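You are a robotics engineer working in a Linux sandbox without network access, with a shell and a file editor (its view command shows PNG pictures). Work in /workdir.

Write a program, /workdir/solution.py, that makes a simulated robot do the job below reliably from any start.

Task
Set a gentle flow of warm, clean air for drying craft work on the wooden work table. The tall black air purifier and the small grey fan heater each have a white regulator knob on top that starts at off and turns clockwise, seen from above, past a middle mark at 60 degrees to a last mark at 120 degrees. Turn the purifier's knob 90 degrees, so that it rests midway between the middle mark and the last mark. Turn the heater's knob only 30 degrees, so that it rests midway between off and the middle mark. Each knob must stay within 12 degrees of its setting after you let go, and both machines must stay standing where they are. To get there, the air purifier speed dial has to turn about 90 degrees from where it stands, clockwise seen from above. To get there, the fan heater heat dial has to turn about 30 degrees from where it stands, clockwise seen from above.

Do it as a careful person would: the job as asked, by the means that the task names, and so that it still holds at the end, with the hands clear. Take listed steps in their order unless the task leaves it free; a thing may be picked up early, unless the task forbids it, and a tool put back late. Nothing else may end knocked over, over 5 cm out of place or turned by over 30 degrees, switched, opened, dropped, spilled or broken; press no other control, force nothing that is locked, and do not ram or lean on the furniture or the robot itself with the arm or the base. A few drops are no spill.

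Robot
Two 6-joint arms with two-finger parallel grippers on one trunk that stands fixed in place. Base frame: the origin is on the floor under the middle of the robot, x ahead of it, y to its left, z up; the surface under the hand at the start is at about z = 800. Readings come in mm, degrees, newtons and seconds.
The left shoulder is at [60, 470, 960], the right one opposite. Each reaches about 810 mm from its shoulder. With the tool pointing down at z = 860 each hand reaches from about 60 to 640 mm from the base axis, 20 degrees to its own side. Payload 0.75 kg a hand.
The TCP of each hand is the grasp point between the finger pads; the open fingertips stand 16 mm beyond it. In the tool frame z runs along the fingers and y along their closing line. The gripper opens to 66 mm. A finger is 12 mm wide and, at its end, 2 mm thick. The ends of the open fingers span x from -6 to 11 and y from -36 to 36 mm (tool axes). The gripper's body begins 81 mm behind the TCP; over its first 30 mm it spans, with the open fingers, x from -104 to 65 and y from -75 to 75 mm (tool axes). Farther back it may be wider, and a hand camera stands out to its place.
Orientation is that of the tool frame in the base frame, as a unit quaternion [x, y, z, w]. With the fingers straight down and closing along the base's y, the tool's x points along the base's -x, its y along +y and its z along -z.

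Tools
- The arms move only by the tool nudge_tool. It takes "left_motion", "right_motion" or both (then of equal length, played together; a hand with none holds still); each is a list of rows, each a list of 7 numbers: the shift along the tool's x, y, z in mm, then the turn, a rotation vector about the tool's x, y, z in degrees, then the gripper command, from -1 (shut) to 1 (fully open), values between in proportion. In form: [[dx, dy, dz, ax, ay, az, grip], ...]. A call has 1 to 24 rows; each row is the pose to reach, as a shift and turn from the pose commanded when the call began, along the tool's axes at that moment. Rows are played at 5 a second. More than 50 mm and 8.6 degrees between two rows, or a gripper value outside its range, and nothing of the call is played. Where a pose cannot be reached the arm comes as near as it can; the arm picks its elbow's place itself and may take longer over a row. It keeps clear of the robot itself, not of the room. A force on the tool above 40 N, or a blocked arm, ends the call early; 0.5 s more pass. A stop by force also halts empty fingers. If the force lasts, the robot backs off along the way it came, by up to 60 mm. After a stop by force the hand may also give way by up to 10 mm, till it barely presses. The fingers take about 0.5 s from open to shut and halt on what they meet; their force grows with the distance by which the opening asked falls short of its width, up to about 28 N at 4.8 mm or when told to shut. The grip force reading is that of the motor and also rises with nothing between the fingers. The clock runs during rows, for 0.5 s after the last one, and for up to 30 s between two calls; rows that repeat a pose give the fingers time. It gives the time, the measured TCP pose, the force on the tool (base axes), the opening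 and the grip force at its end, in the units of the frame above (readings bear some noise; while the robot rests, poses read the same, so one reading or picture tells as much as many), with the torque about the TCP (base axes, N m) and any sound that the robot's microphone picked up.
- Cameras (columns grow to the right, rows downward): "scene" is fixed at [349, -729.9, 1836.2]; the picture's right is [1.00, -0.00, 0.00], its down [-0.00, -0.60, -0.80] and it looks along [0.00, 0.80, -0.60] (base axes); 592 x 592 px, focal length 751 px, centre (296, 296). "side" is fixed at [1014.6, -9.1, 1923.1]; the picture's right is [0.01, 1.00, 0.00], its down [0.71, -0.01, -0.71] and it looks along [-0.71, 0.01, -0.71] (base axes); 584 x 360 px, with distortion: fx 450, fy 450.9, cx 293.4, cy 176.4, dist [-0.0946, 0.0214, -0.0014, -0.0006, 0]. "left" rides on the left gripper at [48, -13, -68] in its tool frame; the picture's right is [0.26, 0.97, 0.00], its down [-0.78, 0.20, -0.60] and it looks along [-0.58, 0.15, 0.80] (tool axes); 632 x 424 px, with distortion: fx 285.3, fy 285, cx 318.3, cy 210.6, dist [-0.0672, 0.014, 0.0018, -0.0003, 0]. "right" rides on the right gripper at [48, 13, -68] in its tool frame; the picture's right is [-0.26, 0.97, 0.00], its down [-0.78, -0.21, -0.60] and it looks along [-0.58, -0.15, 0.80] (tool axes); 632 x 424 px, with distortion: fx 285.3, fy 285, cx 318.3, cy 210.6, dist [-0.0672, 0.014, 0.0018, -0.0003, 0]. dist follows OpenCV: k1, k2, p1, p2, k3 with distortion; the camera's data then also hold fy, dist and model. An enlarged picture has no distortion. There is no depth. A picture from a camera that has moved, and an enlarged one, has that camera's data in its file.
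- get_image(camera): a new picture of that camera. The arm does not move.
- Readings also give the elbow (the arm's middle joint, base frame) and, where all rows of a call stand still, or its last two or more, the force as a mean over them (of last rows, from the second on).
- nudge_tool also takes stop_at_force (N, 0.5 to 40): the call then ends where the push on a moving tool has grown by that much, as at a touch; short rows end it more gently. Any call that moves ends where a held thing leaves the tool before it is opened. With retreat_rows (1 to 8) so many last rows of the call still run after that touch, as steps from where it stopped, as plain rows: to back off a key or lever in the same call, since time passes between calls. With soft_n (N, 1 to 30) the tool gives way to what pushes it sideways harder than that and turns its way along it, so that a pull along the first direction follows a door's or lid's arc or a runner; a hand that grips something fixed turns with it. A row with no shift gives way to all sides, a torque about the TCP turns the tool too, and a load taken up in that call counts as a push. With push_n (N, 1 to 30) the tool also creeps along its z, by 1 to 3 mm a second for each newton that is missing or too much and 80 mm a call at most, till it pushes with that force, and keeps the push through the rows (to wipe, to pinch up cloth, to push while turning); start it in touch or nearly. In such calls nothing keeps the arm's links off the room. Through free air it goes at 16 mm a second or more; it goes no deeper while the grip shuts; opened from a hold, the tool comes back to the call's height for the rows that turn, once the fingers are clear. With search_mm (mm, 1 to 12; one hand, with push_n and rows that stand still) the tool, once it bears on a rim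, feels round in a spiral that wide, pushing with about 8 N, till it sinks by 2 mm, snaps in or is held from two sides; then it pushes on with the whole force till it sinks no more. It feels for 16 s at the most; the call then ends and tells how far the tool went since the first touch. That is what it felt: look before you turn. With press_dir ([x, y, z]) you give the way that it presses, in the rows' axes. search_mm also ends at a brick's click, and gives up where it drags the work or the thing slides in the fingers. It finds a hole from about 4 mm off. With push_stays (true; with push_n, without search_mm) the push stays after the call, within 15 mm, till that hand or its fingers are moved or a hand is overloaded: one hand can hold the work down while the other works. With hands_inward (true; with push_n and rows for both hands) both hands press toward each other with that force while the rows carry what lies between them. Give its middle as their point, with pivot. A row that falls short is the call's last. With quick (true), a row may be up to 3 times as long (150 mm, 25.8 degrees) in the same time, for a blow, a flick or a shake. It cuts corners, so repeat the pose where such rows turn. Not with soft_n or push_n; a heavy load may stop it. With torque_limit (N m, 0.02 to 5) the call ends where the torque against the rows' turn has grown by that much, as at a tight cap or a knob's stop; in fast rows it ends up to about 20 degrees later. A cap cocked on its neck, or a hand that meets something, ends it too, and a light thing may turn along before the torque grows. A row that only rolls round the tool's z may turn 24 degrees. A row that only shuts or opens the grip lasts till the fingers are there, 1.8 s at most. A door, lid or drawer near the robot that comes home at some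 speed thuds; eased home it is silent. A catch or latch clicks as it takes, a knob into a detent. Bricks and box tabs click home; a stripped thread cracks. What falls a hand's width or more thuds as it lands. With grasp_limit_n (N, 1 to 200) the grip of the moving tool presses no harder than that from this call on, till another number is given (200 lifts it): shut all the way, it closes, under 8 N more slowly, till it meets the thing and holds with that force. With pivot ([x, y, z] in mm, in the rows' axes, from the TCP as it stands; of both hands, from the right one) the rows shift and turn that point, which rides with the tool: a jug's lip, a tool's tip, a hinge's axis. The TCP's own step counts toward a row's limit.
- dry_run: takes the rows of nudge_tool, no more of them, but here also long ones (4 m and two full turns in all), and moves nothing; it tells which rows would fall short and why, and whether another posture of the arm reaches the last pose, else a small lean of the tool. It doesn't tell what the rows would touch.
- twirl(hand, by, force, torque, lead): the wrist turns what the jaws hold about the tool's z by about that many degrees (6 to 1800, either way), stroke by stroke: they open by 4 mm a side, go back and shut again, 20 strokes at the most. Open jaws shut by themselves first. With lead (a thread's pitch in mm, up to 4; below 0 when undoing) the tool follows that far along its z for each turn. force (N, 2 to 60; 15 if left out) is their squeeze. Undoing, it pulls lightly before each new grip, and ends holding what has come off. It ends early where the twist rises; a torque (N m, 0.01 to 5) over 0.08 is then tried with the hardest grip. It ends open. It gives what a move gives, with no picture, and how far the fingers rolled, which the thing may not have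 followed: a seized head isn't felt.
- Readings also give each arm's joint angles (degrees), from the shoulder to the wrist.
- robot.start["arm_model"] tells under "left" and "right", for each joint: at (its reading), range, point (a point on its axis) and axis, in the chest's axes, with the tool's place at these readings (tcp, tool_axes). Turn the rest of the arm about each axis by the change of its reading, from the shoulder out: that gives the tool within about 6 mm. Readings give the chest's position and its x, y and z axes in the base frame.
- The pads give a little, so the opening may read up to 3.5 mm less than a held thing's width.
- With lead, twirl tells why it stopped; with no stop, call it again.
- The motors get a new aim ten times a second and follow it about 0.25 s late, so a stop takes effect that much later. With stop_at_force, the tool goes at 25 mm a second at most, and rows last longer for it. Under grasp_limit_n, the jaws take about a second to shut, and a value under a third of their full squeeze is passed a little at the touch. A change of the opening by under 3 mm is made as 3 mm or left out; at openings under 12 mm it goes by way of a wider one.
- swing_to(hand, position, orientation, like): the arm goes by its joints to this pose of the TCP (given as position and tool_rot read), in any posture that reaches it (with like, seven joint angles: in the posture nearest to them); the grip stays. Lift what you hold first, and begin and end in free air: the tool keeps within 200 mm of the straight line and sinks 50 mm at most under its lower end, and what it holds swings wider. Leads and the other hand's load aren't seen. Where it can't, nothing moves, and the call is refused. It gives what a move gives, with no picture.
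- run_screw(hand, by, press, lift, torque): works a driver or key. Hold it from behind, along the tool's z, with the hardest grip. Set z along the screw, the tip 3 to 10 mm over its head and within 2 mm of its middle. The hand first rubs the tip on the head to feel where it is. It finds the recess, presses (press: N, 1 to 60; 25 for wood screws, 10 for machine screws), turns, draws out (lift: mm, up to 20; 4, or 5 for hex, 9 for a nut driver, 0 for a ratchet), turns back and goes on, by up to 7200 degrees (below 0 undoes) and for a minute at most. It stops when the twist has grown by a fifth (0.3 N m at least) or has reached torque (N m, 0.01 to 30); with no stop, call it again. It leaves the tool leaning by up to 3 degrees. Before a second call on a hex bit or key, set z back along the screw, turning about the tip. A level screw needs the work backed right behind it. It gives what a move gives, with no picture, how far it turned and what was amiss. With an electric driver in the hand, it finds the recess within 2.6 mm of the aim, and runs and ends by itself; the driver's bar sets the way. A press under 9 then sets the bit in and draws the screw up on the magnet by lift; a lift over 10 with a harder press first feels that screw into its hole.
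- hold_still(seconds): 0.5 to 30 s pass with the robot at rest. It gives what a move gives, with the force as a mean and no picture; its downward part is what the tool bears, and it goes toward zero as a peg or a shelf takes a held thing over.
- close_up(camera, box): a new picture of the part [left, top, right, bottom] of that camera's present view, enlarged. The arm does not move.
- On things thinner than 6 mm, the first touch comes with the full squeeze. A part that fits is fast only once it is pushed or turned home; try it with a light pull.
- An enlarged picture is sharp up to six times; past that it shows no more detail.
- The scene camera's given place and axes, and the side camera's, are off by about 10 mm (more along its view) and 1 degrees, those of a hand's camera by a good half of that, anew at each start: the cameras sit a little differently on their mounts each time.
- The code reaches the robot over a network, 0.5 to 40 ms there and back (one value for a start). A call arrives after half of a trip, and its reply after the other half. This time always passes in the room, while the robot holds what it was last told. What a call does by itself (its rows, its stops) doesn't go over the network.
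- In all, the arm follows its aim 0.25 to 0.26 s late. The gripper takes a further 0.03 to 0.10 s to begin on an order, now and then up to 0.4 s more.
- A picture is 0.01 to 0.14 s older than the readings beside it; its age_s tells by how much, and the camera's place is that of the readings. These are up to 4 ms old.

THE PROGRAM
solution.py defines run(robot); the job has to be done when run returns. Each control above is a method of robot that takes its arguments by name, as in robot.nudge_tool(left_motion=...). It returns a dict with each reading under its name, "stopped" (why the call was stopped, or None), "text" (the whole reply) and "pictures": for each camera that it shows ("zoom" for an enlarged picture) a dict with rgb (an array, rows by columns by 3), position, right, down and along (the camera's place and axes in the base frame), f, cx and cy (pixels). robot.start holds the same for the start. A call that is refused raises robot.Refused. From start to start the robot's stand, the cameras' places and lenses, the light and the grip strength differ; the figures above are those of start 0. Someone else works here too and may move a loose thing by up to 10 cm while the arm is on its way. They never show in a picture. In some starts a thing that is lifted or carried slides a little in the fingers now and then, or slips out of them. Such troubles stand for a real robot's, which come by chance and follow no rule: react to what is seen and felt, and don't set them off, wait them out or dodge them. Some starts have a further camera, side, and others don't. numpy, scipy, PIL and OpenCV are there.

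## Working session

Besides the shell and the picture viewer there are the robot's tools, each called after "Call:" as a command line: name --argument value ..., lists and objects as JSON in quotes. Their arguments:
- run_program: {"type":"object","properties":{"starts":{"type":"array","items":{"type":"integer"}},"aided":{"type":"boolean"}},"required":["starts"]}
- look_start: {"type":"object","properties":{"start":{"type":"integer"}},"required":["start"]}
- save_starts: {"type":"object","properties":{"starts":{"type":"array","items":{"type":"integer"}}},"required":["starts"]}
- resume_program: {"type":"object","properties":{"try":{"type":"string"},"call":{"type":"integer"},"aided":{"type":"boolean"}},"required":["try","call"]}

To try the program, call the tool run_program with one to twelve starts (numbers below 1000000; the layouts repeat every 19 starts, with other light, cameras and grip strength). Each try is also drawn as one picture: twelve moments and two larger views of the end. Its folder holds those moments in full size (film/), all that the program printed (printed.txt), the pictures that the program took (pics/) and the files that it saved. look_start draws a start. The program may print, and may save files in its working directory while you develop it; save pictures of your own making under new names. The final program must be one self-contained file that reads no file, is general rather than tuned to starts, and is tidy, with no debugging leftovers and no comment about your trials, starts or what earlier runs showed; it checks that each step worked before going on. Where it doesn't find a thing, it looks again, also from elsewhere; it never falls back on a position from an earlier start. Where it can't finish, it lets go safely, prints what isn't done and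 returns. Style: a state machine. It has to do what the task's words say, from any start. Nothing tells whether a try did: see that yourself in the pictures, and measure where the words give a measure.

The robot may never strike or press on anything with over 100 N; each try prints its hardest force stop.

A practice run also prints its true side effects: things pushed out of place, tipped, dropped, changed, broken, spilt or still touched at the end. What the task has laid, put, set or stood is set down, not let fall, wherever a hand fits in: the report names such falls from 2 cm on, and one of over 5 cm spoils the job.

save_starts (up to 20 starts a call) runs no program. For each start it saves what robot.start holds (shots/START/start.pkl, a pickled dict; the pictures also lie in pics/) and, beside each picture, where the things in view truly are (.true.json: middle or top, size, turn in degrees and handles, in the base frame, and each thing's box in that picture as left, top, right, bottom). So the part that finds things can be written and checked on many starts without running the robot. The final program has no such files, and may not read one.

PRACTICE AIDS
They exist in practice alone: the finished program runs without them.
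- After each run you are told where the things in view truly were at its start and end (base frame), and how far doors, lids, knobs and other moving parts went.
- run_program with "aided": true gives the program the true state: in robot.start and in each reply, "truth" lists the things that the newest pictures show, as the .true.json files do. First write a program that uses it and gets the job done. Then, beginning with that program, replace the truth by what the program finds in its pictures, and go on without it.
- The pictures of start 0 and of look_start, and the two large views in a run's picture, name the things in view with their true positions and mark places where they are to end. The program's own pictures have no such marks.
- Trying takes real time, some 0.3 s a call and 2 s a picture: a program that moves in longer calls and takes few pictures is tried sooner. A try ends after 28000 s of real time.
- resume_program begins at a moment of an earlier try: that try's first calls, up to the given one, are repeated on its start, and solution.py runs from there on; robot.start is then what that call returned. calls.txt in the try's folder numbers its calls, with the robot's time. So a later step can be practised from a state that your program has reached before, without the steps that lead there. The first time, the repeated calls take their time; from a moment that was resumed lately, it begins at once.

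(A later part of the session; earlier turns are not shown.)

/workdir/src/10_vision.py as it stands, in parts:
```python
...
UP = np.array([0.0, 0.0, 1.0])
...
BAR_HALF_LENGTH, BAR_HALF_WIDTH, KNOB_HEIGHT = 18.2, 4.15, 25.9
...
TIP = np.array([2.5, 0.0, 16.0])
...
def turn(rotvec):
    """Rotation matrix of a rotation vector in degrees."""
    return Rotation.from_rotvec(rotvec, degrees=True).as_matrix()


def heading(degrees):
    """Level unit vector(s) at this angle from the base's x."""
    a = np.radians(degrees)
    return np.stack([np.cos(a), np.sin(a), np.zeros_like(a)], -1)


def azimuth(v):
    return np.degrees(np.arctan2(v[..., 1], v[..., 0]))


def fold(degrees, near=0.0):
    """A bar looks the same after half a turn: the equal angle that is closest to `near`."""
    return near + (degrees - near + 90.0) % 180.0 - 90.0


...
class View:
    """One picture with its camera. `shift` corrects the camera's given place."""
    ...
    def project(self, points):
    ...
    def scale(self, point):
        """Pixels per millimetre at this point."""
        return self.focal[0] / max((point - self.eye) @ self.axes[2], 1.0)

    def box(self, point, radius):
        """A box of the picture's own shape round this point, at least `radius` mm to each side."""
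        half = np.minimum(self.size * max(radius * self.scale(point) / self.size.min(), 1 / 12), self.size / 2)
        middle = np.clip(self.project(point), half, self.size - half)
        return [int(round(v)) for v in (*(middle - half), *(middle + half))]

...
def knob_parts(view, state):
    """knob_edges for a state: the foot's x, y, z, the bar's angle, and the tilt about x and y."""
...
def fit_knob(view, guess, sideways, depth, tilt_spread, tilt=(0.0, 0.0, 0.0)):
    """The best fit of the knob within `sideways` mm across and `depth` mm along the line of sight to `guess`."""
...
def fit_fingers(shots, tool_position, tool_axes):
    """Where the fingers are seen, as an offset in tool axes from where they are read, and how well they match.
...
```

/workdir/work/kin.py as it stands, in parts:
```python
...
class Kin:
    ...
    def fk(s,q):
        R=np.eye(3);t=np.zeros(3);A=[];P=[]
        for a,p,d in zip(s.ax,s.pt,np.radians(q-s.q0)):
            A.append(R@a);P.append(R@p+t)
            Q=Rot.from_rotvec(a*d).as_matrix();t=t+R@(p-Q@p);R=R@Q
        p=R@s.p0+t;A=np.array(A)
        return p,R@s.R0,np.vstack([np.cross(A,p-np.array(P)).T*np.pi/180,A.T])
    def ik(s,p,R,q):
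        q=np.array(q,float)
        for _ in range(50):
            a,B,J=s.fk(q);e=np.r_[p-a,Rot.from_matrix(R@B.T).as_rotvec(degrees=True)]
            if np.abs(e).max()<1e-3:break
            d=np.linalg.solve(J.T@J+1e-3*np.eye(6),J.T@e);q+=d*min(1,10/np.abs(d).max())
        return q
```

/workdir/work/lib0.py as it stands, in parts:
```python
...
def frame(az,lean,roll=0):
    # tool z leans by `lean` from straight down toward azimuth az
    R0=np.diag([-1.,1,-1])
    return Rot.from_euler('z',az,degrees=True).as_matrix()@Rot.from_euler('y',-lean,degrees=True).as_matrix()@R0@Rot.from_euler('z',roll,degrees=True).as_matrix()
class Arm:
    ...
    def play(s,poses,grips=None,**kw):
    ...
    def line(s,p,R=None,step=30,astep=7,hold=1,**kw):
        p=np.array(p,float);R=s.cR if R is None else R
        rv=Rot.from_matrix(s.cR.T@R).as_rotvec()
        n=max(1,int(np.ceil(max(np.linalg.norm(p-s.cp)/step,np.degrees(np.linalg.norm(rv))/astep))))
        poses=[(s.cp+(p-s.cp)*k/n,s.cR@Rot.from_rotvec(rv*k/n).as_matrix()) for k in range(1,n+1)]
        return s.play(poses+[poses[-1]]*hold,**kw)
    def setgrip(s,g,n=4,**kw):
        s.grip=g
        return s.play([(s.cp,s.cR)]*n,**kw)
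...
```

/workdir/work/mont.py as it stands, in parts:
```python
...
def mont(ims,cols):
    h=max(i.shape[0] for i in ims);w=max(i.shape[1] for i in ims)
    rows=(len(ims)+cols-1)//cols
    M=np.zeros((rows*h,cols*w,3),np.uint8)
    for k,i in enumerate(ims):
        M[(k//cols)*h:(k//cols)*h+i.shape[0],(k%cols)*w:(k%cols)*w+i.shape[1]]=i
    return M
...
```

```bash
cd /workdir; cat work/lib0.py; cat work/kin.py; cat work/e4.py; cat work/t1.py; cat work/mont.py
```

```text
import numpy as np, cv2, pickle, time
from scipy.spatial.transform import Rotation as Rot
np.set_printoptions(precision=2,suppress=True,linewidth=200)
def frame(az,lean,roll=0):
    # tool z leans by `lean` from straight down toward azimuth az
    R0=np.diag([-1.,1,-1])
    return Rot.from_euler('z',az,degrees=True).as_matrix()@Rot.from_euler('y',-lean,degrees=True).as_matrix()@R0@Rot.from_euler('z',roll,degrees=True).as_matrix()
class Arm:
    def __init__(s,robot,side):
        s.r=robot;s.side=side;s.take(robot.start);s.cp=s.p.copy();s.cR=s.R.copy();s.grip=1.
        s.log=[]
    def take(s,o):
        s.o=o;s.p=np.array(o[s.side+'_position']);s.R=Rot.from_quat(o[s.side+'_tool_rot']).as_matrix()
    def rep(s,tag=''):
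        o=s.o;k=s.side
        e=Rot.from_matrix(s.R@s.cR.T).as_rotvec(degrees=True)
        print(f"{tag} t={o['t']:.1f} p={s.p} dp={s.p-s.cp} dR={e} F={o[k+'_ft_force']} T={o[k+'_wrist_torque']} w={o[k+'_grip_width']} gf={o[k+'_grip_force']} q={o[k+'_joint angles']} stop={o['stopped']}")
    def play(s,poses,grips=None,**kw):
        for i in range(0,len(poses),24):
            ch=poses[i:i+24]
            rows=[[*map(float,s.cR.T@(p-s.cp)),*map(float,Rot.from_matrix(s.cR.T@R).as_rotvec(degrees=True)),float(s.grip if grips is None else grips[i+j])] for j,(p,R) in enumerate(ch)]
            o=s.r.nudge_tool(**{s.side+'_motion':rows},**kw)
            s.take(o);s.cp,s.cR=ch[-1][0].copy(),ch[-1][1].copy();s.grip=rows[-1][6]
            if o['stopped']:
                print('STOP',o['stopped']);s.cp,s.cR=s.p.copy(),s.R.copy();break
        return o
    def line(s,p,R=None,step=30,astep=7,hold=1,**kw):
        p=np.array(p,float);R=s.cR if R is None else R
        rv=Rot.from_matrix(s.cR.T@R).as_rotvec()
        n=max(1,int(np.ceil(max(np.linalg.norm(p-s.cp)/step,np.degrees(np.linalg.norm(rv))/astep))))
        poses=[(s.cp+(p-s.cp)*k/n,s.cR@Rot.from_rotvec(rv*k/n).as_matrix()) for k in range(1,n+1)]
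        return s.play(poses+[poses[-1]]*hold,**kw)
    def setgrip(s,g,n=4,**kw):
        s.grip=g
        return s.play([(s.cp,s.cR)]*n,**kw)
def project(pic,P):
    P=np.atleast_2d(P)-pic['position']
    x=P@pic['right']/(P@pic['along']);y=P@pic['down']/(P@pic['along'])
    if pic.get('dist') is not None:
        k1,k2,p1,p2,k3=pic['dist'];r2=x*x+y*y;g=1+k1*r2+k2*r2*r2+k3*r2**3
        x,y=x*g+2*p1*x*y+p2*(r2+2*x*x),y*g+p1*(r2+2*y*y)+2*p2*x*y
    return np.stack([pic['f']*x+pic['cx'],pic.get('fy',pic['f'])*y+pic['cy']],1)
def things(o):
    t=o.get('truth')
    return t
import numpy as np
from scipy.spatial.transform import Rotation as Rot
class Kin:
    def __init__(s,start,side):
        m=start['arm_model'][side];C=np.array(start['chest axes']).T;c=np.array(start['chest position'])
        s.idx=[i for i,r in enumerate(m['range']) if r[1]>r[0]]
        s.q0=np.array(m['at'])[s.idx];s.pt=np.array(m['point'])[s.idx]@C.T+c
        ax=np.array(m['axis'])[s.idx]@C.T;s.ax=ax/np.linalg.norm(ax,axis=1)[:,None]
        s.p0=C@m['tcp']+c;s.R0=Rot.from_matrix(C@np.array(m['tool_axes']).T).as_matrix()
    def fk(s,q):
        R=np.eye(3);t=np.zeros(3);A=[];P=[]
        for a,p,d in zip(s.ax,s.pt,np.radians(q-s.q0)):
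            A.append(R@a);P.append(R@p+t)
            Q=Rot.from_rotvec(a*d).as_matrix();t=t+R@(p-Q@p);R=R@Q
        p=R@s.p0+t;A=np.array(A)
        return p,R@s.R0,np.vstack([np.cross(A,p-np.array(P)).T*np.pi/180,A.T])
    def ik(s,p,R,q):
        q=np.array(q,float)
        for _ in range(50):
            a,B,J=s.fk(q);e=np.r_[p-a,Rot.from_matrix(R@B.T).as_rotvec(degrees=True)]
            if np.abs(e).max()<1e-3:break
            d=np.linalg.solve(J.T@J+1e-3*np.eye(6),J.T@e);q+=d*min(1,10/np.abs(d).max())
        return q
def run(robot):
    st=robot.start
    K={('p' if 'purifier' in t['name'] else 'h'):np.array(t['pivot']) for t in st['truth'] if 'dial' in t['name']}
    a=Arm(robot,'left');k=K['p'];d=k-[60,470,960];az=np.degrees(np.arctan2(d[1],d[0]));u=np.array([np.cos(np.radians(az)),np.sin(np.radians(az)),0]);v=np.cross([0,0,1],u);B=np.array([u,v,[0,0,1]])
    kin=Kin(st,'left')
    a.line(a.cp+[0,0,120],frame(0,30))
    R=frame(az,64);p0=k-u*50+[0,0,85]-R[:,2]*16
    log=[]
    a.line(p0,R,step=20,hold=0)
    qr=lambda:np.array(a.o['left_joint angles'])[kin.idx]
    q0=kin.ik(p0,R,qr());print(q0)
    for j,sc in((1,.6),(2,.8),(4,.8),(0,.3),(3,.5)):
        for s in(1,2,3,2,1,0,-1,-2,-3,-4,-3,-2,-1,0):
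            q=q0.copy();q[j]+=s*sc
            p,Rr,_=kin.fk(q);a.play([(p,Rr)]*2)
            log.append((j,q,qr(),a.o['t']))
            print(j,f'{s*sc:5.1f}','lag',q-qr(),'F',B@a.o['left_ft_force'])
    pickle.dump(log,open('e4.pkl','wb'))
import sys,pickle,time,json
exec(open('src/10_vision.py').read())
np.set_printoptions(precision=1,suppress=True,linewidth=200)
off=[]
for i in range(19):
    s=pickle.load(open(f'shots/{i}/start.pkl','rb'));line=f'{i} '
    for side in('left','right'):
        t=time.time()
        o,m=fit_fingers({View(s['pictures'][side]):66.},np.array(s[side+'_position']),Rotation.from_quat(s[side+'_tool_rot']).as_matrix())
        line+=f'{o} {m:.2f} ';off.append(o)
    X=[500,650,450][i%3] if i<15 else [650,450,450,450][i-15]
    for cam in('scene','side'):
        v=View(s['pictures'][cam])
        for K in([X,200,1193.],[X-30,-165,1023.]):
            t=time.time();c=knob_candidates(v,K[2]);d=[np.linalg.norm(x-K) for x in c]
            line+=f'| {cam} '+(f'#{np.argmin(d)} {min(d):.0f}' if d and min(d)<70 else 'MISS')
    print(line,f'{time.time()-t:.1f}s')
off=np.array(off);print(off.mean(0),np.median(off,0),off.std(0))
import pickle,numpy as np,cv2,sys
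def mont(ims,cols):
    h=max(i.shape[0] for i in ims);w=max(i.shape[1] for i in ims)
    rows=(len(ims)+cols-1)//cols
    M=np.zeros((rows*h,cols*w,3),np.uint8)
    for k,i in enumerate(ims):
        M[(k//cols)*h:(k//cols)*h+i.shape[0],(k%cols)*w:(k%cols)*w+i.shape[1]]=i
    return M
if __name__=='__main__':
  for cam in ['scene','side']:
    for part,rng in enumerate([range(0,9),range(9,19)]):
        ims=[]
        for i in rng:
            s=pickle.load(open(f'shots/{i}/start.pkl','rb'))
            im=s['pictures'][cam]['rgb'][:,:,::-1].copy()
            cv2.putText(im,str(i),(5,25),0,0.8,(0,255,255),2)
            ims.append(im)
        cv2.imwrite(f'work/m_{cam}_{part}.png',mont(ims,3 if part==0 else 4))
```

View /workdir/work/m_scene_0.png

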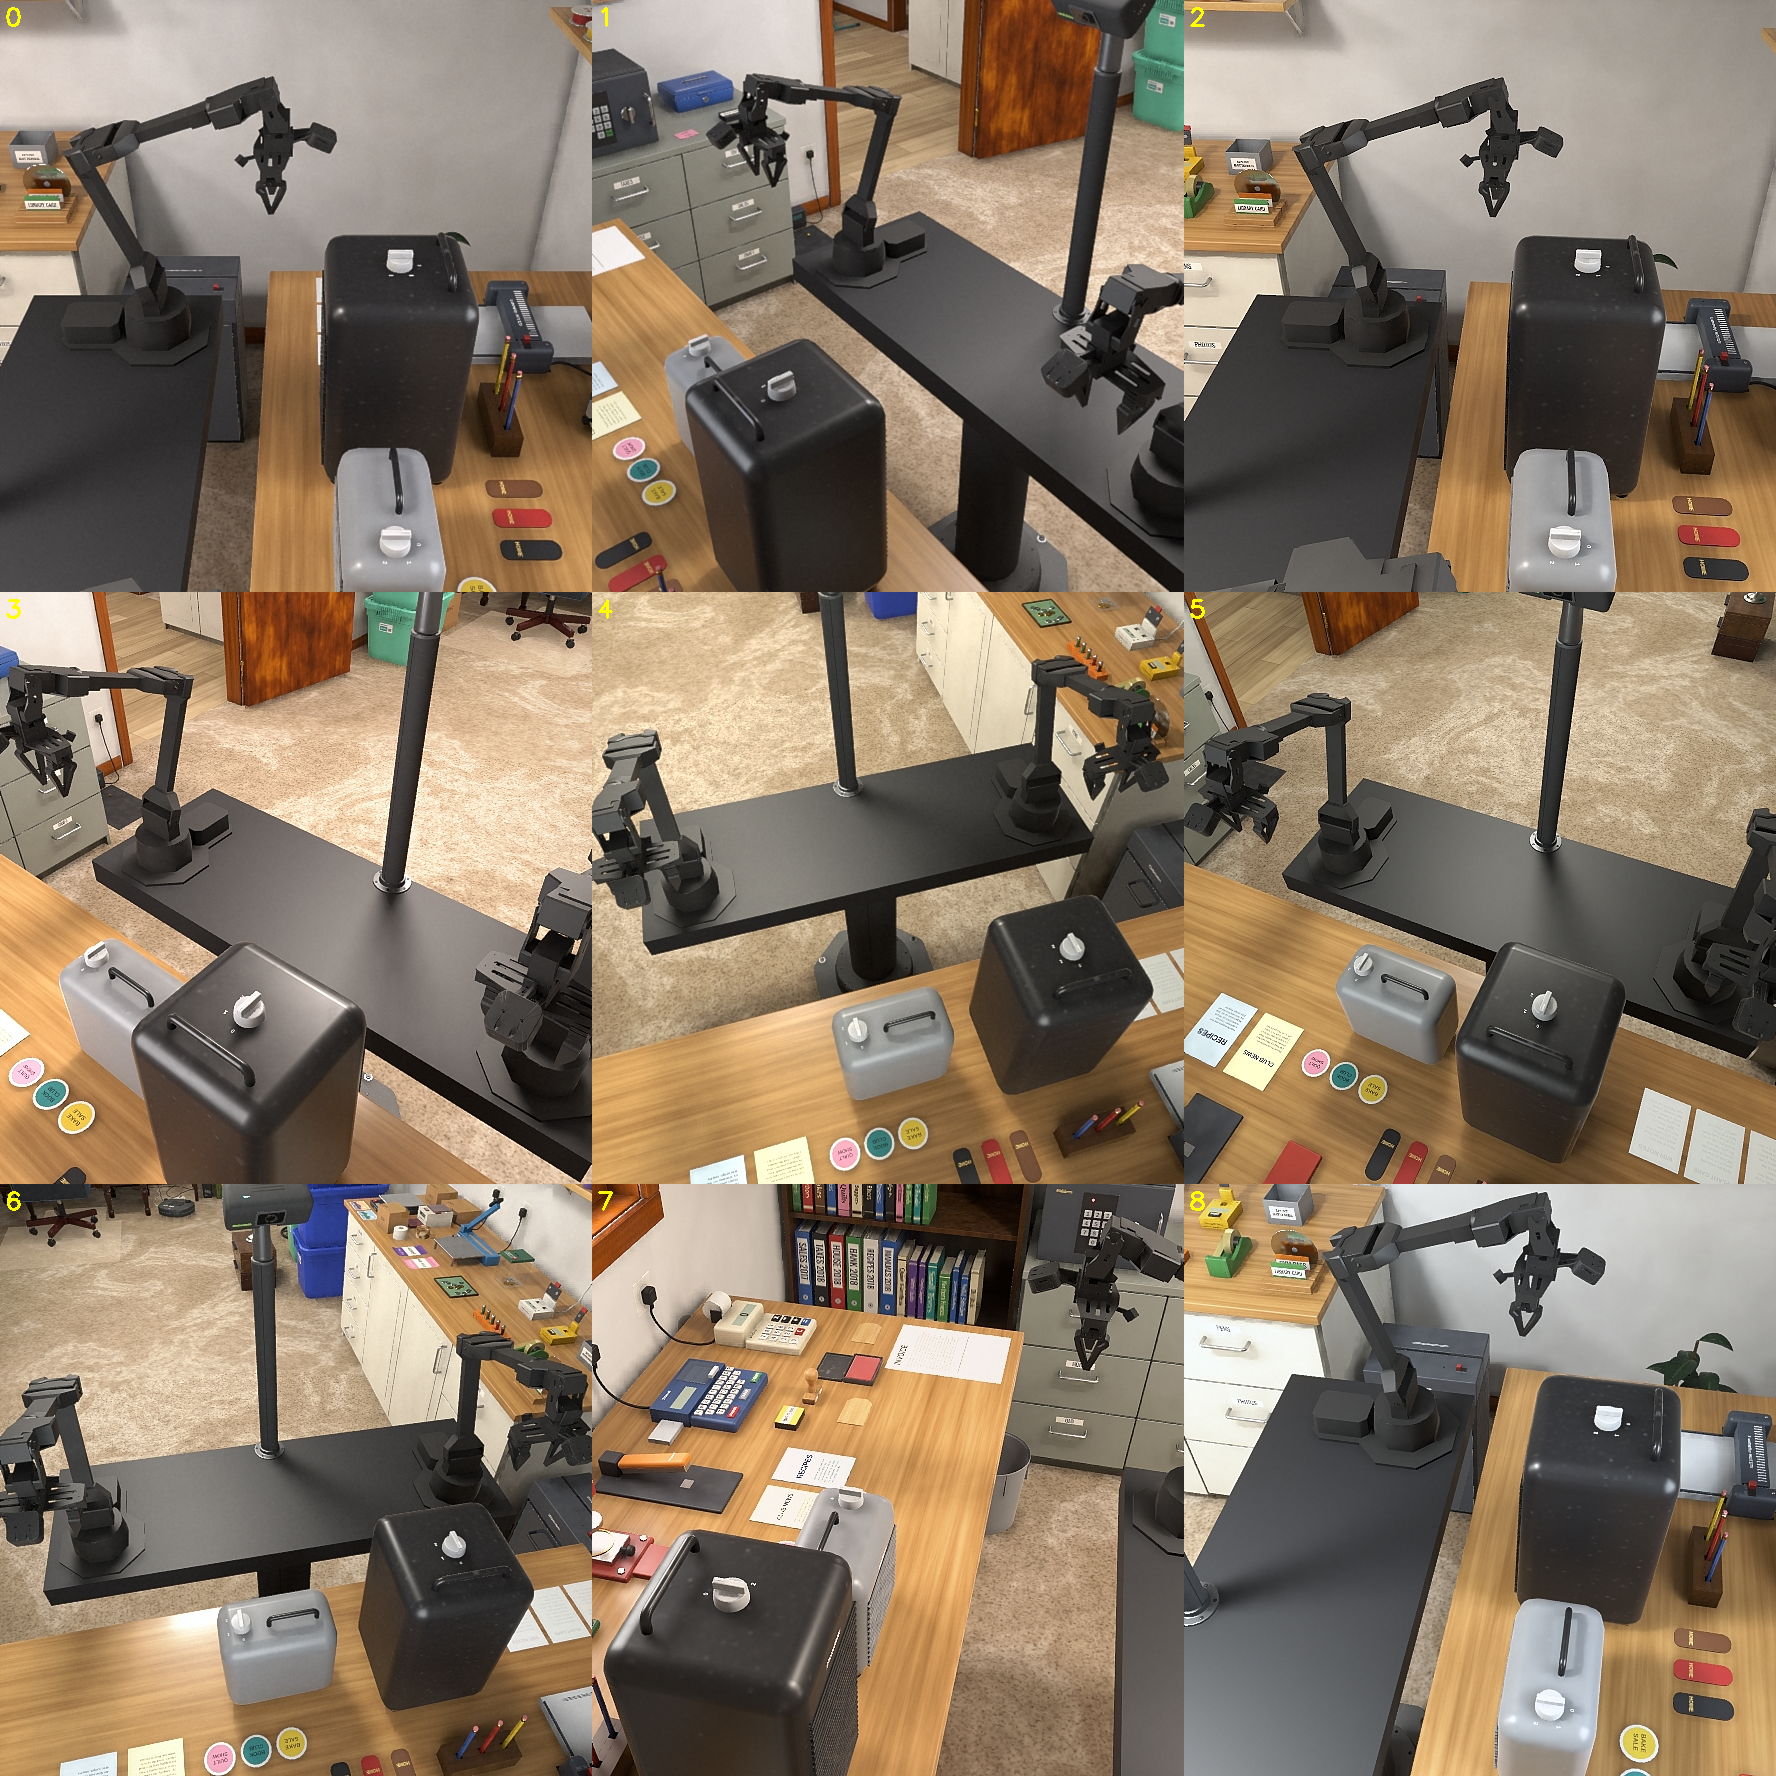

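```bash
cd /workdir; cat work/e2.py; cat work/e3.py; ls runs/003_start1 runs/003_start1/pics; cat runs/003_start1/printed.txt | cut -c1-260 | head -60
```

```text
def run(robot):
    st=robot.start
    T=st['truth']
    K={('p' if 'purifier' in t['name'] else 'h'):np.array(t['pivot']) for t in T if 'dial' in t['name']}
    out=[]
    def snap(side,tag,box=None):
        o=robot.get_image(camera=side) if box is None else robot.close_up(camera=side,box=box)
        o['tag']=tag;o['read']={k:v for k,v in A[side].o.items() if k not in('pictures','truth','text')};out.append(o)
    A={s:Arm(robot,s) for s in('left','right')}
    for side,a in A.items():
        for g in (1,0,-1):
            a.setgrip(g,5);a.rep(f'grip{g}')
            snap(side,f'{side}_g{g}');snap(side,f'{side}_g{g}_z',[170,80,470,280])
    a=A['left'];k=K['p'];d=k-[60,470,960];az=np.degrees(np.arctan2(d[1],d[0]));u=np.array([np.cos(np.radians(az)),np.sin(np.radians(az)),0])
    a.line(a.cp+[0,0,120],frame(0,30));a.rep('up')
    R=frame(az,58)
    for back,up in((110,90),(70,70),(50,55),(35,45),(22,36)):
        tip=k-u*back+[0,0,up]
        a.line(tip-R[:,2]*16,R,step=20,hold=2);a.rep(f'{back},{up}')
        snap('left',f'v{back}');snap('left',f'v{back}_z',[200,0,470,240])
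    u_,v_=project(st['pictures']['scene'],k+[-40,20,20])[0]
    o=robot.close_up(camera='scene',box=[int(u_-80),int(v_-80),int(u_+80),int(v_+80)]);o['tag']='scene';out.append(o)
    u_,v_=project(st['pictures']['side'],k+[-40,20,20])[0]
    o=robot.close_up(camera='side',box=[int(u_-80),int(v_-60),int(u_+80),int(v_+60)]);o['tag']='side';out.append(o)
    pickle.dump(out,open('e2.pkl','wb'))
def run(robot):
    st=robot.start
    K={('p' if 'purifier' in t['name'] else 'h'):np.array(t['pivot']) for t in st['truth'] if 'dial' in t['name']}
    a=Arm(robot,'left');k=K['p'];d=k-[60,470,960];az=np.degrees(np.arctan2(d[1],d[0]));u=np.array([np.cos(np.radians(az)),np.sin(np.radians(az)),0]);v=np.cross([0,0,1],u);B=np.array([u,v,[0,0,1]])
    a.line(a.cp+[0,0,120],frame(0,30))
    R=frame(az,58);p0=k-u*40+[0,0,55]-R[:,2]*16
    log=[]
    def rep(tag):
        log.append((tag,a.cp.copy(),a.cR.copy(),{k:v for k,v in a.o.items() if k not in('pictures','truth','text')}))
        print(tag,f"t={a.o['t']:.1f}",'cmd',B@(a.cp-p0),'read',B@(a.p-p0),'dR',B@Rot.from_matrix(a.R@a.cR.T).as_rotvec(degrees=True),'F',B@a.o['left_ft_force'])
    def wait(ts):
        for t in ts:
            a.take(robot.hold_still(seconds=t));rep('  wait')
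    a.line(p0,R,step=20,hold=0);rep('arr');wait([.5,1,2,4,8])
    for ax in range(3):
        for s in(2,4,6,8,10,8,6,4,2,0,-2,-4):
            a.line(p0+B[ax]*s,hold=0);rep(f'ax{ax}')
        wait([1,4])
        a.line(p0,hold=0);rep(f'ax{ax}')
    pickle.dump(log,open('e3.pkl','wb'))
runs/003_start1:
calls.txt
e2.pkl
film
film.png
pics
printed.txt
solution.py

runs/003_start1/pics:
000_left.json
000_left.png
000_right.json
000_right.png
000_scene.json
000_scene.png
000_side.json
000_side.png
002_left.json
002_left.png
003_zoom.json
003_zoom.png
005_left.json
005_left.png
006_zoom.json
006_zoom.png
009_left.json
009_left.png
010_zoom.json
010_zoom.png
012_right.json
012_right.png
013_zoom.json
013_zoom.png
015_right.json
015_right.png
016_zoom.json
016_zoom.png
019_right.json
019_right.png
020_zoom.json
020_zoom.png
024_left.json
024_left.png
025_zoom.json
025_zoom.png
027_left.json
027_left.png
028_zoom.json
028_zoom.png
030_left.json
030_left.png
031_zoom.json
031_zoom.png
033_left.json
033_left.png
034_zoom.json
034_zoom.png
037_left.json
037_left.png
038_zoom.json
038_zoom.png
039_zoom.json
039_zoom.png
040_zoom.json
040_zoom.png
grip1 t=1.6 p=[ 300.5  470.3 1158.4] dp=[0.  0.  0.1] dR=[0. 0. 0.] F=[-1.4, 0.3, -0.6] T=[-0.15, 0.11, -0.04] w=66.0 gf=0.1 q=[-0.1, -19.3, 0.0, 90.8, -0.1, 108.8, -0.1] stop=None
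grip0 t=3.4 p=[ 300.5  470.4 1158.4] dp=[0.  0.1 0.1] dR=[0. 0. 0.] F=[0.0, -0.5, 0.2] T=[-0.09, 0.08, 0.0] w=33.0 gf=0.2 q=[-0.1, -19.3, 0.0, 90.8, -0.1, 108.8, -0.1] stop=None
grip-1 t=5.2 p=[ 300.5  470.4 1158.3] dp=[0.  0.1 0. ] dR=[0. 0. 0.] F=[2.2, 0.3, 3.4] T=[-0.15, 0.02, -0.08] w=0.0 gf=20.3 q=[0.0, -19.3, 0.0, 90.8, -0.1, 108.8, -0.1] stop=None
grip1 t=6.9 p=[ 300.7 -470.  1158. ] dp=[ 0.2 -0.1  0.1] dR=[-0.    0.   -0.11] F=[-1.4, 0.1, -0.6] T=[-0.06, 0.03, -0.02] w=66.0 gf=0.1 q=[0.0, -19.2, 0.0, 90.8, 0.1, 108.9, 0.1] stop=None
grip0 t=8.7 p=[ 300.7 -470.  1157.9] dp=[ 0.2 -0.1  0. ] dR=[-0.    0.   -0.11] F=[1.4, -0.5, 1.2] T=[-0.08, -0.04, -0.04] w=33.0 gf=0.1 q=[0.0, -19.2, 0.0, 90.8, 0.1, 108.9, 0.1] stop=None
grip-1 t=10.6 p=[ 300.6 -470.  1157.9] dp=[ 0.1 -0.1  0. ] dR=[-0.    0.   -0.11] F=[1.6, 0.0, 1.1] T=[-0.09, 0.02, 0.03] w=0.0 gf=20.6 q=[0.0, -19.2, 0.0, 90.8, 0.1, 108.9, 0.1] stop=None
up t=12.4 p=[ 303.1  470.  1272.3] dp=[ 2.6 -0.3 -6. ] dR=[-0.14  1.62  0.08] F=[1.6, 2.2, -6.3] T=[-0.03, 0.43, -0.12] w=0.0 gf=20.6 q=[0.0, -26.7, 0.0, 76.6, 0.1, 101.7, 0.0] stop=None
110,90 t=16.8 p=[ 537.1  253.9 1289.4] dp=[-0.54  2.48 -2.08] dR=[0.58 0.97 0.38] F=[-15.5, 7.3, -15.2] T=[0.28, 0.41, 0.1] w=0.0 gf=20.5 q=[24.5, 6.9, 0.0, 53.6, -0.4, 62.6, 0.2] stop=None
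70,70 t=18.4 p=[ 573.4  236.1 1267.8] dp=[-0.61  1.33 -3.68] dR=[0.64 0.74 0.15] F=[-17.7, 8.6, -15.1] T=[0.2, 0.43, -0.01] w=0.0 gf=19.8 q=[24.6, 14.2, 0.0, 48.0, -0.3, 60.8, -0.1] stop=None
50,55 t=19.8 p=[ 592.3  227.1 1253. ] dp=[ 0.1   0.65 -3.48] dR=[ 0.6   0.75 -0.  ] F=[-20.3, 8.9, -14.8] T=[0.25, 0.4, 0.05] w=0.0 gf=20.8 q=[24.6, 18.1, 0.0, 45.2, -0.3, 59.7, -0.1] stop=None
35,45 t=21.1 p=[ 606.   220.6 1242.8] dp=[ 0.16  0.39 -3.68] dR=[ 0.6   0.75 -0.  ] F=[-15.8, 6.0, -10.2] T=[0.29, 0.4, 0.1] w=0.0 gf=20.3 q=[24.6, 21.1, 0.0, 42.6, -0.2, 59.3, -0.2] stop=None
22,36 t=22.3 p=[ 617.7  215.3 1233.1] dp=[ 0.04  0.5  -4.38] dR=[ 0.6   0.75 -0.  ] F=[-22.2, 9.4, -14.6] T=[0.29, 0.42, 0.1] w=0.0 gf=20.4 q=[24.6, 24.0, 0.0, 39.9, -0.2, 59.2, -0.2] stop=None
```

```bash
cd /workdir; cat > work/t3.py <<'E'
import sys,pickle,time,json
exec(open('src/10_vision.py').read())
sys.path.insert(0,'work');from mont import mont
np.set_printoptions(precision=1,suppress=True,linewidth=200)
def draw(view,s,rad=45,size=300):
    im=view.rgb[:,:,::-1].astype(np.uint8).copy()
    place,_,w,bar=knob_parts(view,s.state);px=view.project(place(s.state))
    c=view.project(s.foot+12*UP);k=size/(2*rad*view.scale(s.foot))
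    M=np.array([[k,0,size/2-k*c[0]],[0,k,size/2-k*c[1]]]);im=cv2.warpAffine(im,M,(size,size),flags=cv2.INTER_CUBIC)
    for p,b in zip(px,bar):
        q=M@np.r_[p,1];cv2.circle(im,(int(q[0]*16),int(q[1]*16)),16,(0,0,255) if b else (0,255,0),-1,shift=4)
    return im
if __name__=='__main__':
  ims=[]
  for r in('003_start1','003_start7'):
    out=pickle.load(open(f'runs/{r}/e2.pkl','rb'));K=np.array([650,200,1193.])
    shots={}
    for o in out:
        if o['tag'] in('left_g1_z','left_g-1_z','left_g0_z'):
            v=View(o['pictures']['zoom']);shots[v]=o['read']['left_grip_width'];rd=o['read']
    R=Rotation.from_quat(rd['left_tool_rot']).as_matrix()
    off,m=fit_fingers(shots,np.array(rd['left_position']),R);print('fingers',off,m)
    for o in out:
        if o['tag'][0] in 'vs':
            pic=list(o['pictures'].values())[0]
            hand=o['tag'][0]=='v'
            v=View(pic,-Rotation.from_quat(o['read']['left_tool_rot']).as_matrix()@off if hand else 0)
            t=time.time();s=fit_knob(v,K,25,25,5 if hand else 1)
            print(r,o['tag'],s.foot-K,f'{fold(s.angle):.1f}',s.tilt,f'{s.base_match:.2f} {s.bar_match:.2f} {time.time()-t:.1f}s')
            ims.append(draw(v,s))
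  cv2.imwrite('work/a.png',mont(ims,6))
E
python work/t3.py
```

```text
fingers [ 5.4 -0.1  5. ] 0.49609233436088973
003_start1 v110 [ 1.7 -0.4  4.1] 0.8 [-1.3 -1.1  0. ] 0.37 0.32 0.4s
003_start1 v110_z [ 1.9 -0.5  3.6] 1.3 [-0.9 -0.4  0. ] 0.47 0.38 0.3s
003_start1 v70 [ 0.9 -0.9  4.7] 1.4 [-1.7 -1.8  0. ] 0.39 0.39 0.4s
003_start1 v70_z [-0.3 -0.6  4.5] 0.9 [-0.6  0.8  0. ] 0.48 0.46 0.3s
003_start1 v50 [ 0.1 -1.   5.2] 1.3 [-1.9 -1.5  0. ] 0.42 0.39 0.5s
003_start1 v50_z [-0.8 -0.7  4.9] 1.1 [-1.   0.8  0. ] 0.49 0.53 0.5s
003_start1 v35 [-0.5 -1.1  4.8] 0.5 [-1.4 -0.6  0. ] 0.44 0.26 0.4s
003_start1 v35_z [-0.8 -1.   4.4] 0.7 [-0.7  1.   0. ] 0.50 0.35 0.4s
003_start1 v22 [-0.2 -1.3  4.8] -0.3 [-1.1  0.1  0. ] 0.51 0.17 0.4s
003_start1 v22_z [-0.5 -1.1  4.6] -0.1 [-0.7  0.9  0. ] 0.53 0.16 0.4s
003_start1 scene [-3.4  0.3 10.8] 0.4 [ 0.3 -0.1  0. ] 0.70 0.53 0.3s
003_start1 side [-9.4  3.5  1.6] -1.3 [ 0.5 -0.   0. ] 0.67 0.43 0.3s
fingers [-7.5 -1.9  6.8] 0.48487349562977833
003_start7 v110 [ 1.1  1.2 -9.6] 1.7 [-2.2  1.1  0. ] 0.33 0.39 0.4s
003_start7 v110_z [-0.6  1.7 -9.3] 1.4 [-0.9  2.8  0. ] 0.44 0.41 0.3s
003_start7 v70 [ 1.   0.8 -7.2] 1.6 [-1.9  0.8  0. ] 0.37 0.39 0.4s
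003_start7 v70_z [-0.6  1.3 -7.1] 1.3 [-0.9  3.   0. ] 0.47 0.46 0.3s
003_start7 v50 [ 1.   1.1 -6.7] 1.1 [-1.3  2.6  0. ] 0.42 0.44 0.4s
003_start7 v50_z [-0.   1.4 -6.6] 1.1 [-0.9  3.5  0. ] 0.49 0.46 0.3s
003_start7 v35 [ 1.   0.8 -5.6] 1.4 [-1.6  3.1  0. ] 0.50 0.43 0.5s
003_start7 v35_z [ 0.5  1.  -5.7] 1.4 [-1.2  3.6  0. ] 0.54 0.48 0.4s
003_start7 v22 [ 1.2  0.9 -5.6] 1.6 [-1.3  3.4  0. ] 0.53 0.45 0.6s
003_start7 v22_z [ 0.8  1.  -5.6] 1.5 [-1.   3.5  0. ] 0.56 0.46 0.4s
003_start7 scene [ 4.3 -2.2 14.6] -2.0 [-0.7 -0.3  0. ] 0.64 0.42 0.3s
003_start7 side [-1.4 -0.1  3.1] -0.8 [ 0.  -0.3  0. ] 0.67 0.35 0.3s
```

View /workdir/work/a.png

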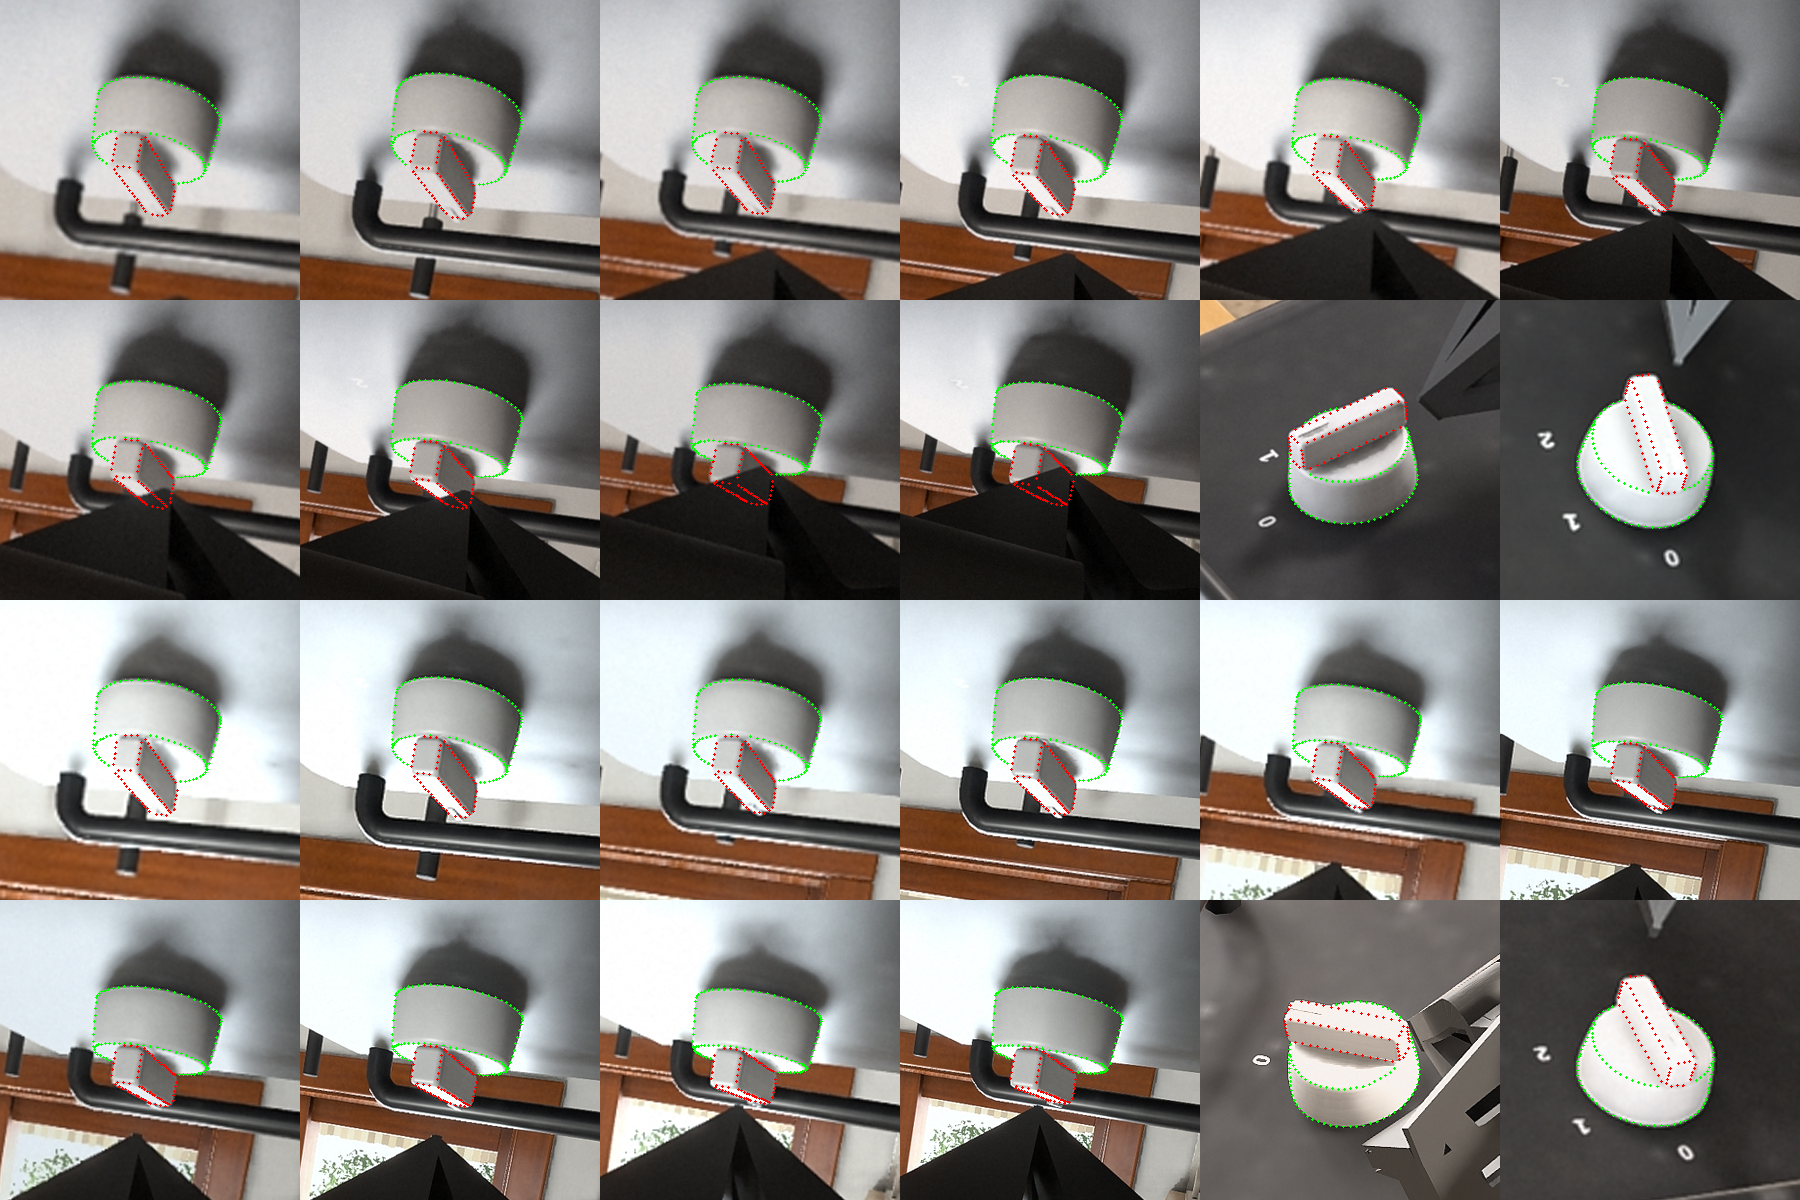

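```bash
cd /workdir; cat > work/e5.py <<'E'
def run(robot):
    st=robot.start
    NAME={'left':'purifier','right':'heater'}
    out=[]
    def dial(o,side):
        for t in o.get('truth') or []:
            if 'dial' in t['name'] and NAME[side] in t['name']: return t
    for side in('left','right'):
        a=Arm(robot,side);kin=Kin(st,side);k=np.array(dial(st,side)['pivot']);S=np.array([60,470 if side=='left' else -470,960.])
        shots={View(robot.close_up(camera=side,box=[170,80,470,280])['pictures']['zoom']):66.}
        a.setgrip(-1,5);shots[View(robot.close_up(camera=side,box=[170,80,470,280])['pictures']['zoom'])]=0.
        off,m=fit_fingers(shots,a.p,a.R);print(side,'fingers',off,m)
        az=azimuth(k-S);u=heading(az);v=heading(az+90);B=np.array([u,v,UP])
        lean=50.
        while np.linalg.norm(k+[0,0,40]-u*12-frame(az,lean)[:,2]*216-S)>568:lean+=1
        print('lean',lean,'az',az)
        def pose(tip):
            R=frame(azimuth(tip-S),lean);return tip-R@TIP,R
        tip=lambda:a.p+a.R@TIP
        aim=lambda:a.cp+a.cR@TIP
        def look(tag,guess):
            full=View(st['pictures'][side]);o=robot.get_image(camera=side);vw=View(o['pictures'][side],-a.R@off)
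            o2=robot.close_up(camera=side,box=vw.box(guess+12*UP,40));vw=View(o2['pictures']['zoom'],-a.R@off)
            s=fit_knob(vw,guess,15,15,4);d=dial(o2,side)
            K=tip()+turn(s.tilt).T@(s.foot-tip())
            print(f'  look {tag}: foot',B@(s.foot-k),'K',B@(K-k),f'ang {fold(s.angle,-45):.1f} tilt',B@s.tilt,f'q {s.base_match:.2f} {s.bar_match:.2f} true',d and d['now'])
            out.append(dict(tag=side+tag,pic=o2['pictures']['zoom'],full=o['pictures'][side],p=a.p,R=a.R,off=off,k=k,now=d and d['now']))
            return K,s
        def zoom(tag):
            for cam in('scene','side'):
                if cam in st['pictures']:
                    o=robot.close_up(camera=cam,box=View(st['pictures'][cam]).box(k+12*UP,45));d=dial(o,side)
                    out.append(dict(tag=side+tag+cam,pic=o['pictures']['zoom'],k=k,now=d and d['now']))
        def rep(tag):
            d=dial(a.o,side)
            print(f'{tag} aim',B@(aim()-K),'tip',B@(tip()-K),'F',B@a.o[side+'_ft_force'],'now',d and d['now'],a.o['stopped'],a.o.get('sound'))
        home=(a.cp.copy(),a.cR.copy())
        if side=='left':a.line(a.cp+[0,0,120],frame(0,30))
        a.line(*pose(k-u*100+UP*90),step=20)
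        K,s=look('far',k)
        a.line(*pose(K-u*48-v*5+UP*60),step=10)
        K,s=look('near',K)
        al=fold(s.angle,-45)-az;goal=al-(90 if side=='left' else 30)
        def contact(al,r=13.5,gap=0):
            e=heading(az+al);n=heading(az+al+90)
            return K-r*e-(BAR_HALF_WIDTH+2.5+gap)*n+UP*22
        c0=contact(al,gap=8)
        if al>0:c0=K-u*13-v*26+UP*22
        for h,b in((14,10),(5,4),(0,0)):
            lag=tip()-aim();a.line(*pose(c0+UP*h-u*b-v*b*.3-lag),step=5);rep(f'down{h}')
        lag=tip()-aim()
        if al>0:path=[K-u*13+v*y+UP*22 for y in np.arange(-23,-6,3.)]+[contact(x) for x in np.linspace(-20,goal,5)]
        else:path=[contact(al,gap=g) for g in(5,2.5,0)]+[contact(x) for x in np.linspace(al,goal,6)[1:]]
        for i,P in enumerate(path):
            a.line(*pose(P-lag),step=3);rep(f'push{i}')
            if i in(len(path)//2,len(path)-1):look(f'push{i}',K);zoom(f'push{i}')
        print(a.o['text'][:900])
        q=kin.ik(a.cp,a.cR,np.array(a.o[side+'_joint angles'])[kin.idx])
        for dq in(1.5,3,4.5,6):
            p,R,_=kin.fk(q-np.array([0,dq,0,0,0,0]));a.play([(p,R)]*2);rep(f'back{dq}')
        a.line(*pose(K-u*75+UP*95),step=15);rep('away')
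        a.line(*pose(K-u*48-v*5+UP*60),step=10);rep('near')
        look('after',K);zoom('after')
        a.line(*pose(K-u*110+UP*130),step=15)
        a.line(home[0]+[0,0,120],frame(0,30));a.line(*home)
    pickle.dump(out,open('e5.pkl','wb'))
E
cat src/10_vision.py work/lib0.py work/kin.py work/e5.py > solution.py
```

```text
(no output)
```

Call:
run_program --starts '[0]' --aided true

```text
start 0: the program ran to its end; ended at 74 s after 86 calls; force stops 0; side effects: none; picture: runs/006_start0/film.png
truly, at the start (base frame, mm): air purifier speed dial middle [500.0, 200.0, 1204.0], turned to 0.0 degrees (shut 0.0, open 120.0); fan heater heat dial middle [470.0, -165.0, 1034.0], turned to 0.0 degrees (shut 0.0, open 120.0); air purifier middle [500.0, 200.0, 1011.0], turned -90.0 degrees; laminating pouch middle [456.0, 460.0, 800.0], turned -90.0 degrees; laminating pouch middle [456.0, 565.0, 800.0], turned -90.0 degrees; laminating pouch middle [456.0, 670.0, 800.0], turned -90.0 degrees
truly, at the end (base frame, mm): air purifier speed dial middle [500.0, 200.0, 1204.0], turned to 81.4 degrees (shut 0.0, open 120.0); fan heater heat dial middle [471.0, -165.0, 1034.0], turned to 0.0 degrees (shut 0.0, open 120.0); air purifier middle [500.0, 200.0, 1011.0], turned -90.0 degrees; laminating pouch middle [456.0, 460.0, 800.0], turned -90.0 degrees; laminating pouch middle [456.0, 565.0, 800.0], turned -90.0 degrees; laminating pouch middle [456.0, 670.0, 800.0], turned -90.0 degrees
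truly, parts that move: air purifier speed dial turns from 0 (shut) to 120 (open) degrees: 0 at the start, 0 to 81.4 on the way, 81.4 at the end; fan heater heat dial turns from 0 (shut) to 120 (open) degrees: 0 at the start, 0 to 0.7 on the way, 0 at the end
ip [-17.36  -0.32  22.55] F [-7.58  1.03  0.9 ] now 0.0 None None
push1 aim [-13.07   2.74  22.98] tip [-16.63   2.09  19.81] F [-12.03  -1.77  -1.7 ] now 0.0 None None
push2 aim [-11.53   4.71  22.98] tip [-15.98   2.18  19.41] F [-15.06  -0.14  -1.1 ] now 0.2 None None
push3 aim [-11.13   6.23  22.98] tip [-15.21   1.86  19.11] F [-16.23  -2.38  -1.4 ] now 0.3 None None
push4 aim [-10.57   7.7   22.98] tip [-14.41   2.06  20.  ] F [-17.35  -1.55  -5.1 ] now 0.3 None None
  look push4: foot [  5.99 -11.46 -10.14] K [  8.62 -11.81  -7.63] ang -105.1 tilt [0.89 6.69 0.  ] q 0.39 0.16 true 0.3
push5 aim [-9.86  9.11 22.98] tip [-13.37   2.82  20.6 ] F [-17.18  -4.67  -3.3 ] now 0.4 None None
push6 aim [-9.   10.43 22.98] tip [-12.49   3.28  21.22] F [-17.04  -4.65  -3.6 ] now 0.5 None None
push7 aim [-8.01 11.66 22.98] tip [-11.24   4.98  22.37] F [-16.37  -2.9   -2.1 ] now 0.7 None None
  look push7: foot [ 3.1  -6.57 -4.34] K [ 4.27 -6.89 -3.48] ang -25.2 tilt [0.93 3.37 0.  ] q 0.54 0.07 true 0.7
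t: 60.0
left_position: [299.4, 469.8, 1159.5]
left_tool_rot: [0.0, 1.0, 0.002, 0.001]
left_ft_force: [-1.2, -0.2, -0.6]
left_wrist_torque: [0.03, -0.08, 0.03]
left_grip_width: 0.0
left_grip_force: 21.5
left_joint angles: [0.2, -19.7, 0.0, 90.9, -0.2, 108.8, 0.1]
left_elbow: [15.0, 469.9, 1263.0]
right_position: [455.9, -181.4, 1051.3]
right_tool_rot: [-0.284, 0.861, 0.126, 0.402]
right_ft_force: [-11.4, -12.1, -2.1]
right_wrist_torque: [-0.03, -0.21, -0.02]
right_grip_width: 0.0
right_grip_force: 21.2
right_joint angles: [36.3, -2.0, 0.0, 107.8, -1.1, 24.5, 0.5]
right_elbow: [98.8, -441.0, 1262.0]
right joints allow a turn about the tool's z of: [170.0, -170.0]
chest position: [-0.2, -0.2, 959.9]
chest axes: [[1.0, 0.0, 0.0001], [0.0, 1.0, 0.0002], [-0.0001, -0.0002, 1.0]]
back1.5 aim [-10.28  11.65  36.14] tip [-11.58   4.92  22.22] F [-3.21 -2.97 -6.4 ] now 0.7 None None
back3 aim [-12.88  11.64  49.24] tip [-13.22   9.83  32.26] F [ 1.74 -0.67 -5.4 ] now 0.0 None None
back4.5 aim [-15.83  11.63  62.26] tip [-15.23  10.78  44.72] F [ 2.1  -1.19 -7.5 ] now 0.0 None None
back6 aim [-19.11  11.62  75.21] tip [-18.06  12.49  59.79] F [ 6.32 -0.72 -4.8 ] now 0.0 None None
away aim [-75.   0.  95.] tip [-71.78   1.58  87.16] F [12.53  1.77  2.7 ] now 0.0 None None
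near aim [-48.  -5.  60.] tip [-48.9   -4.46  62.98] F [1.51 1.87 5.9 ] now 0.0 None None
  look after: foot [-3.01 -8.13 -9.23] K [  1.25 -10.3   -6.29] ang -0.7 tilt [1.93 3.78 0.  ] q 0.58 0.43 true 0.0
```

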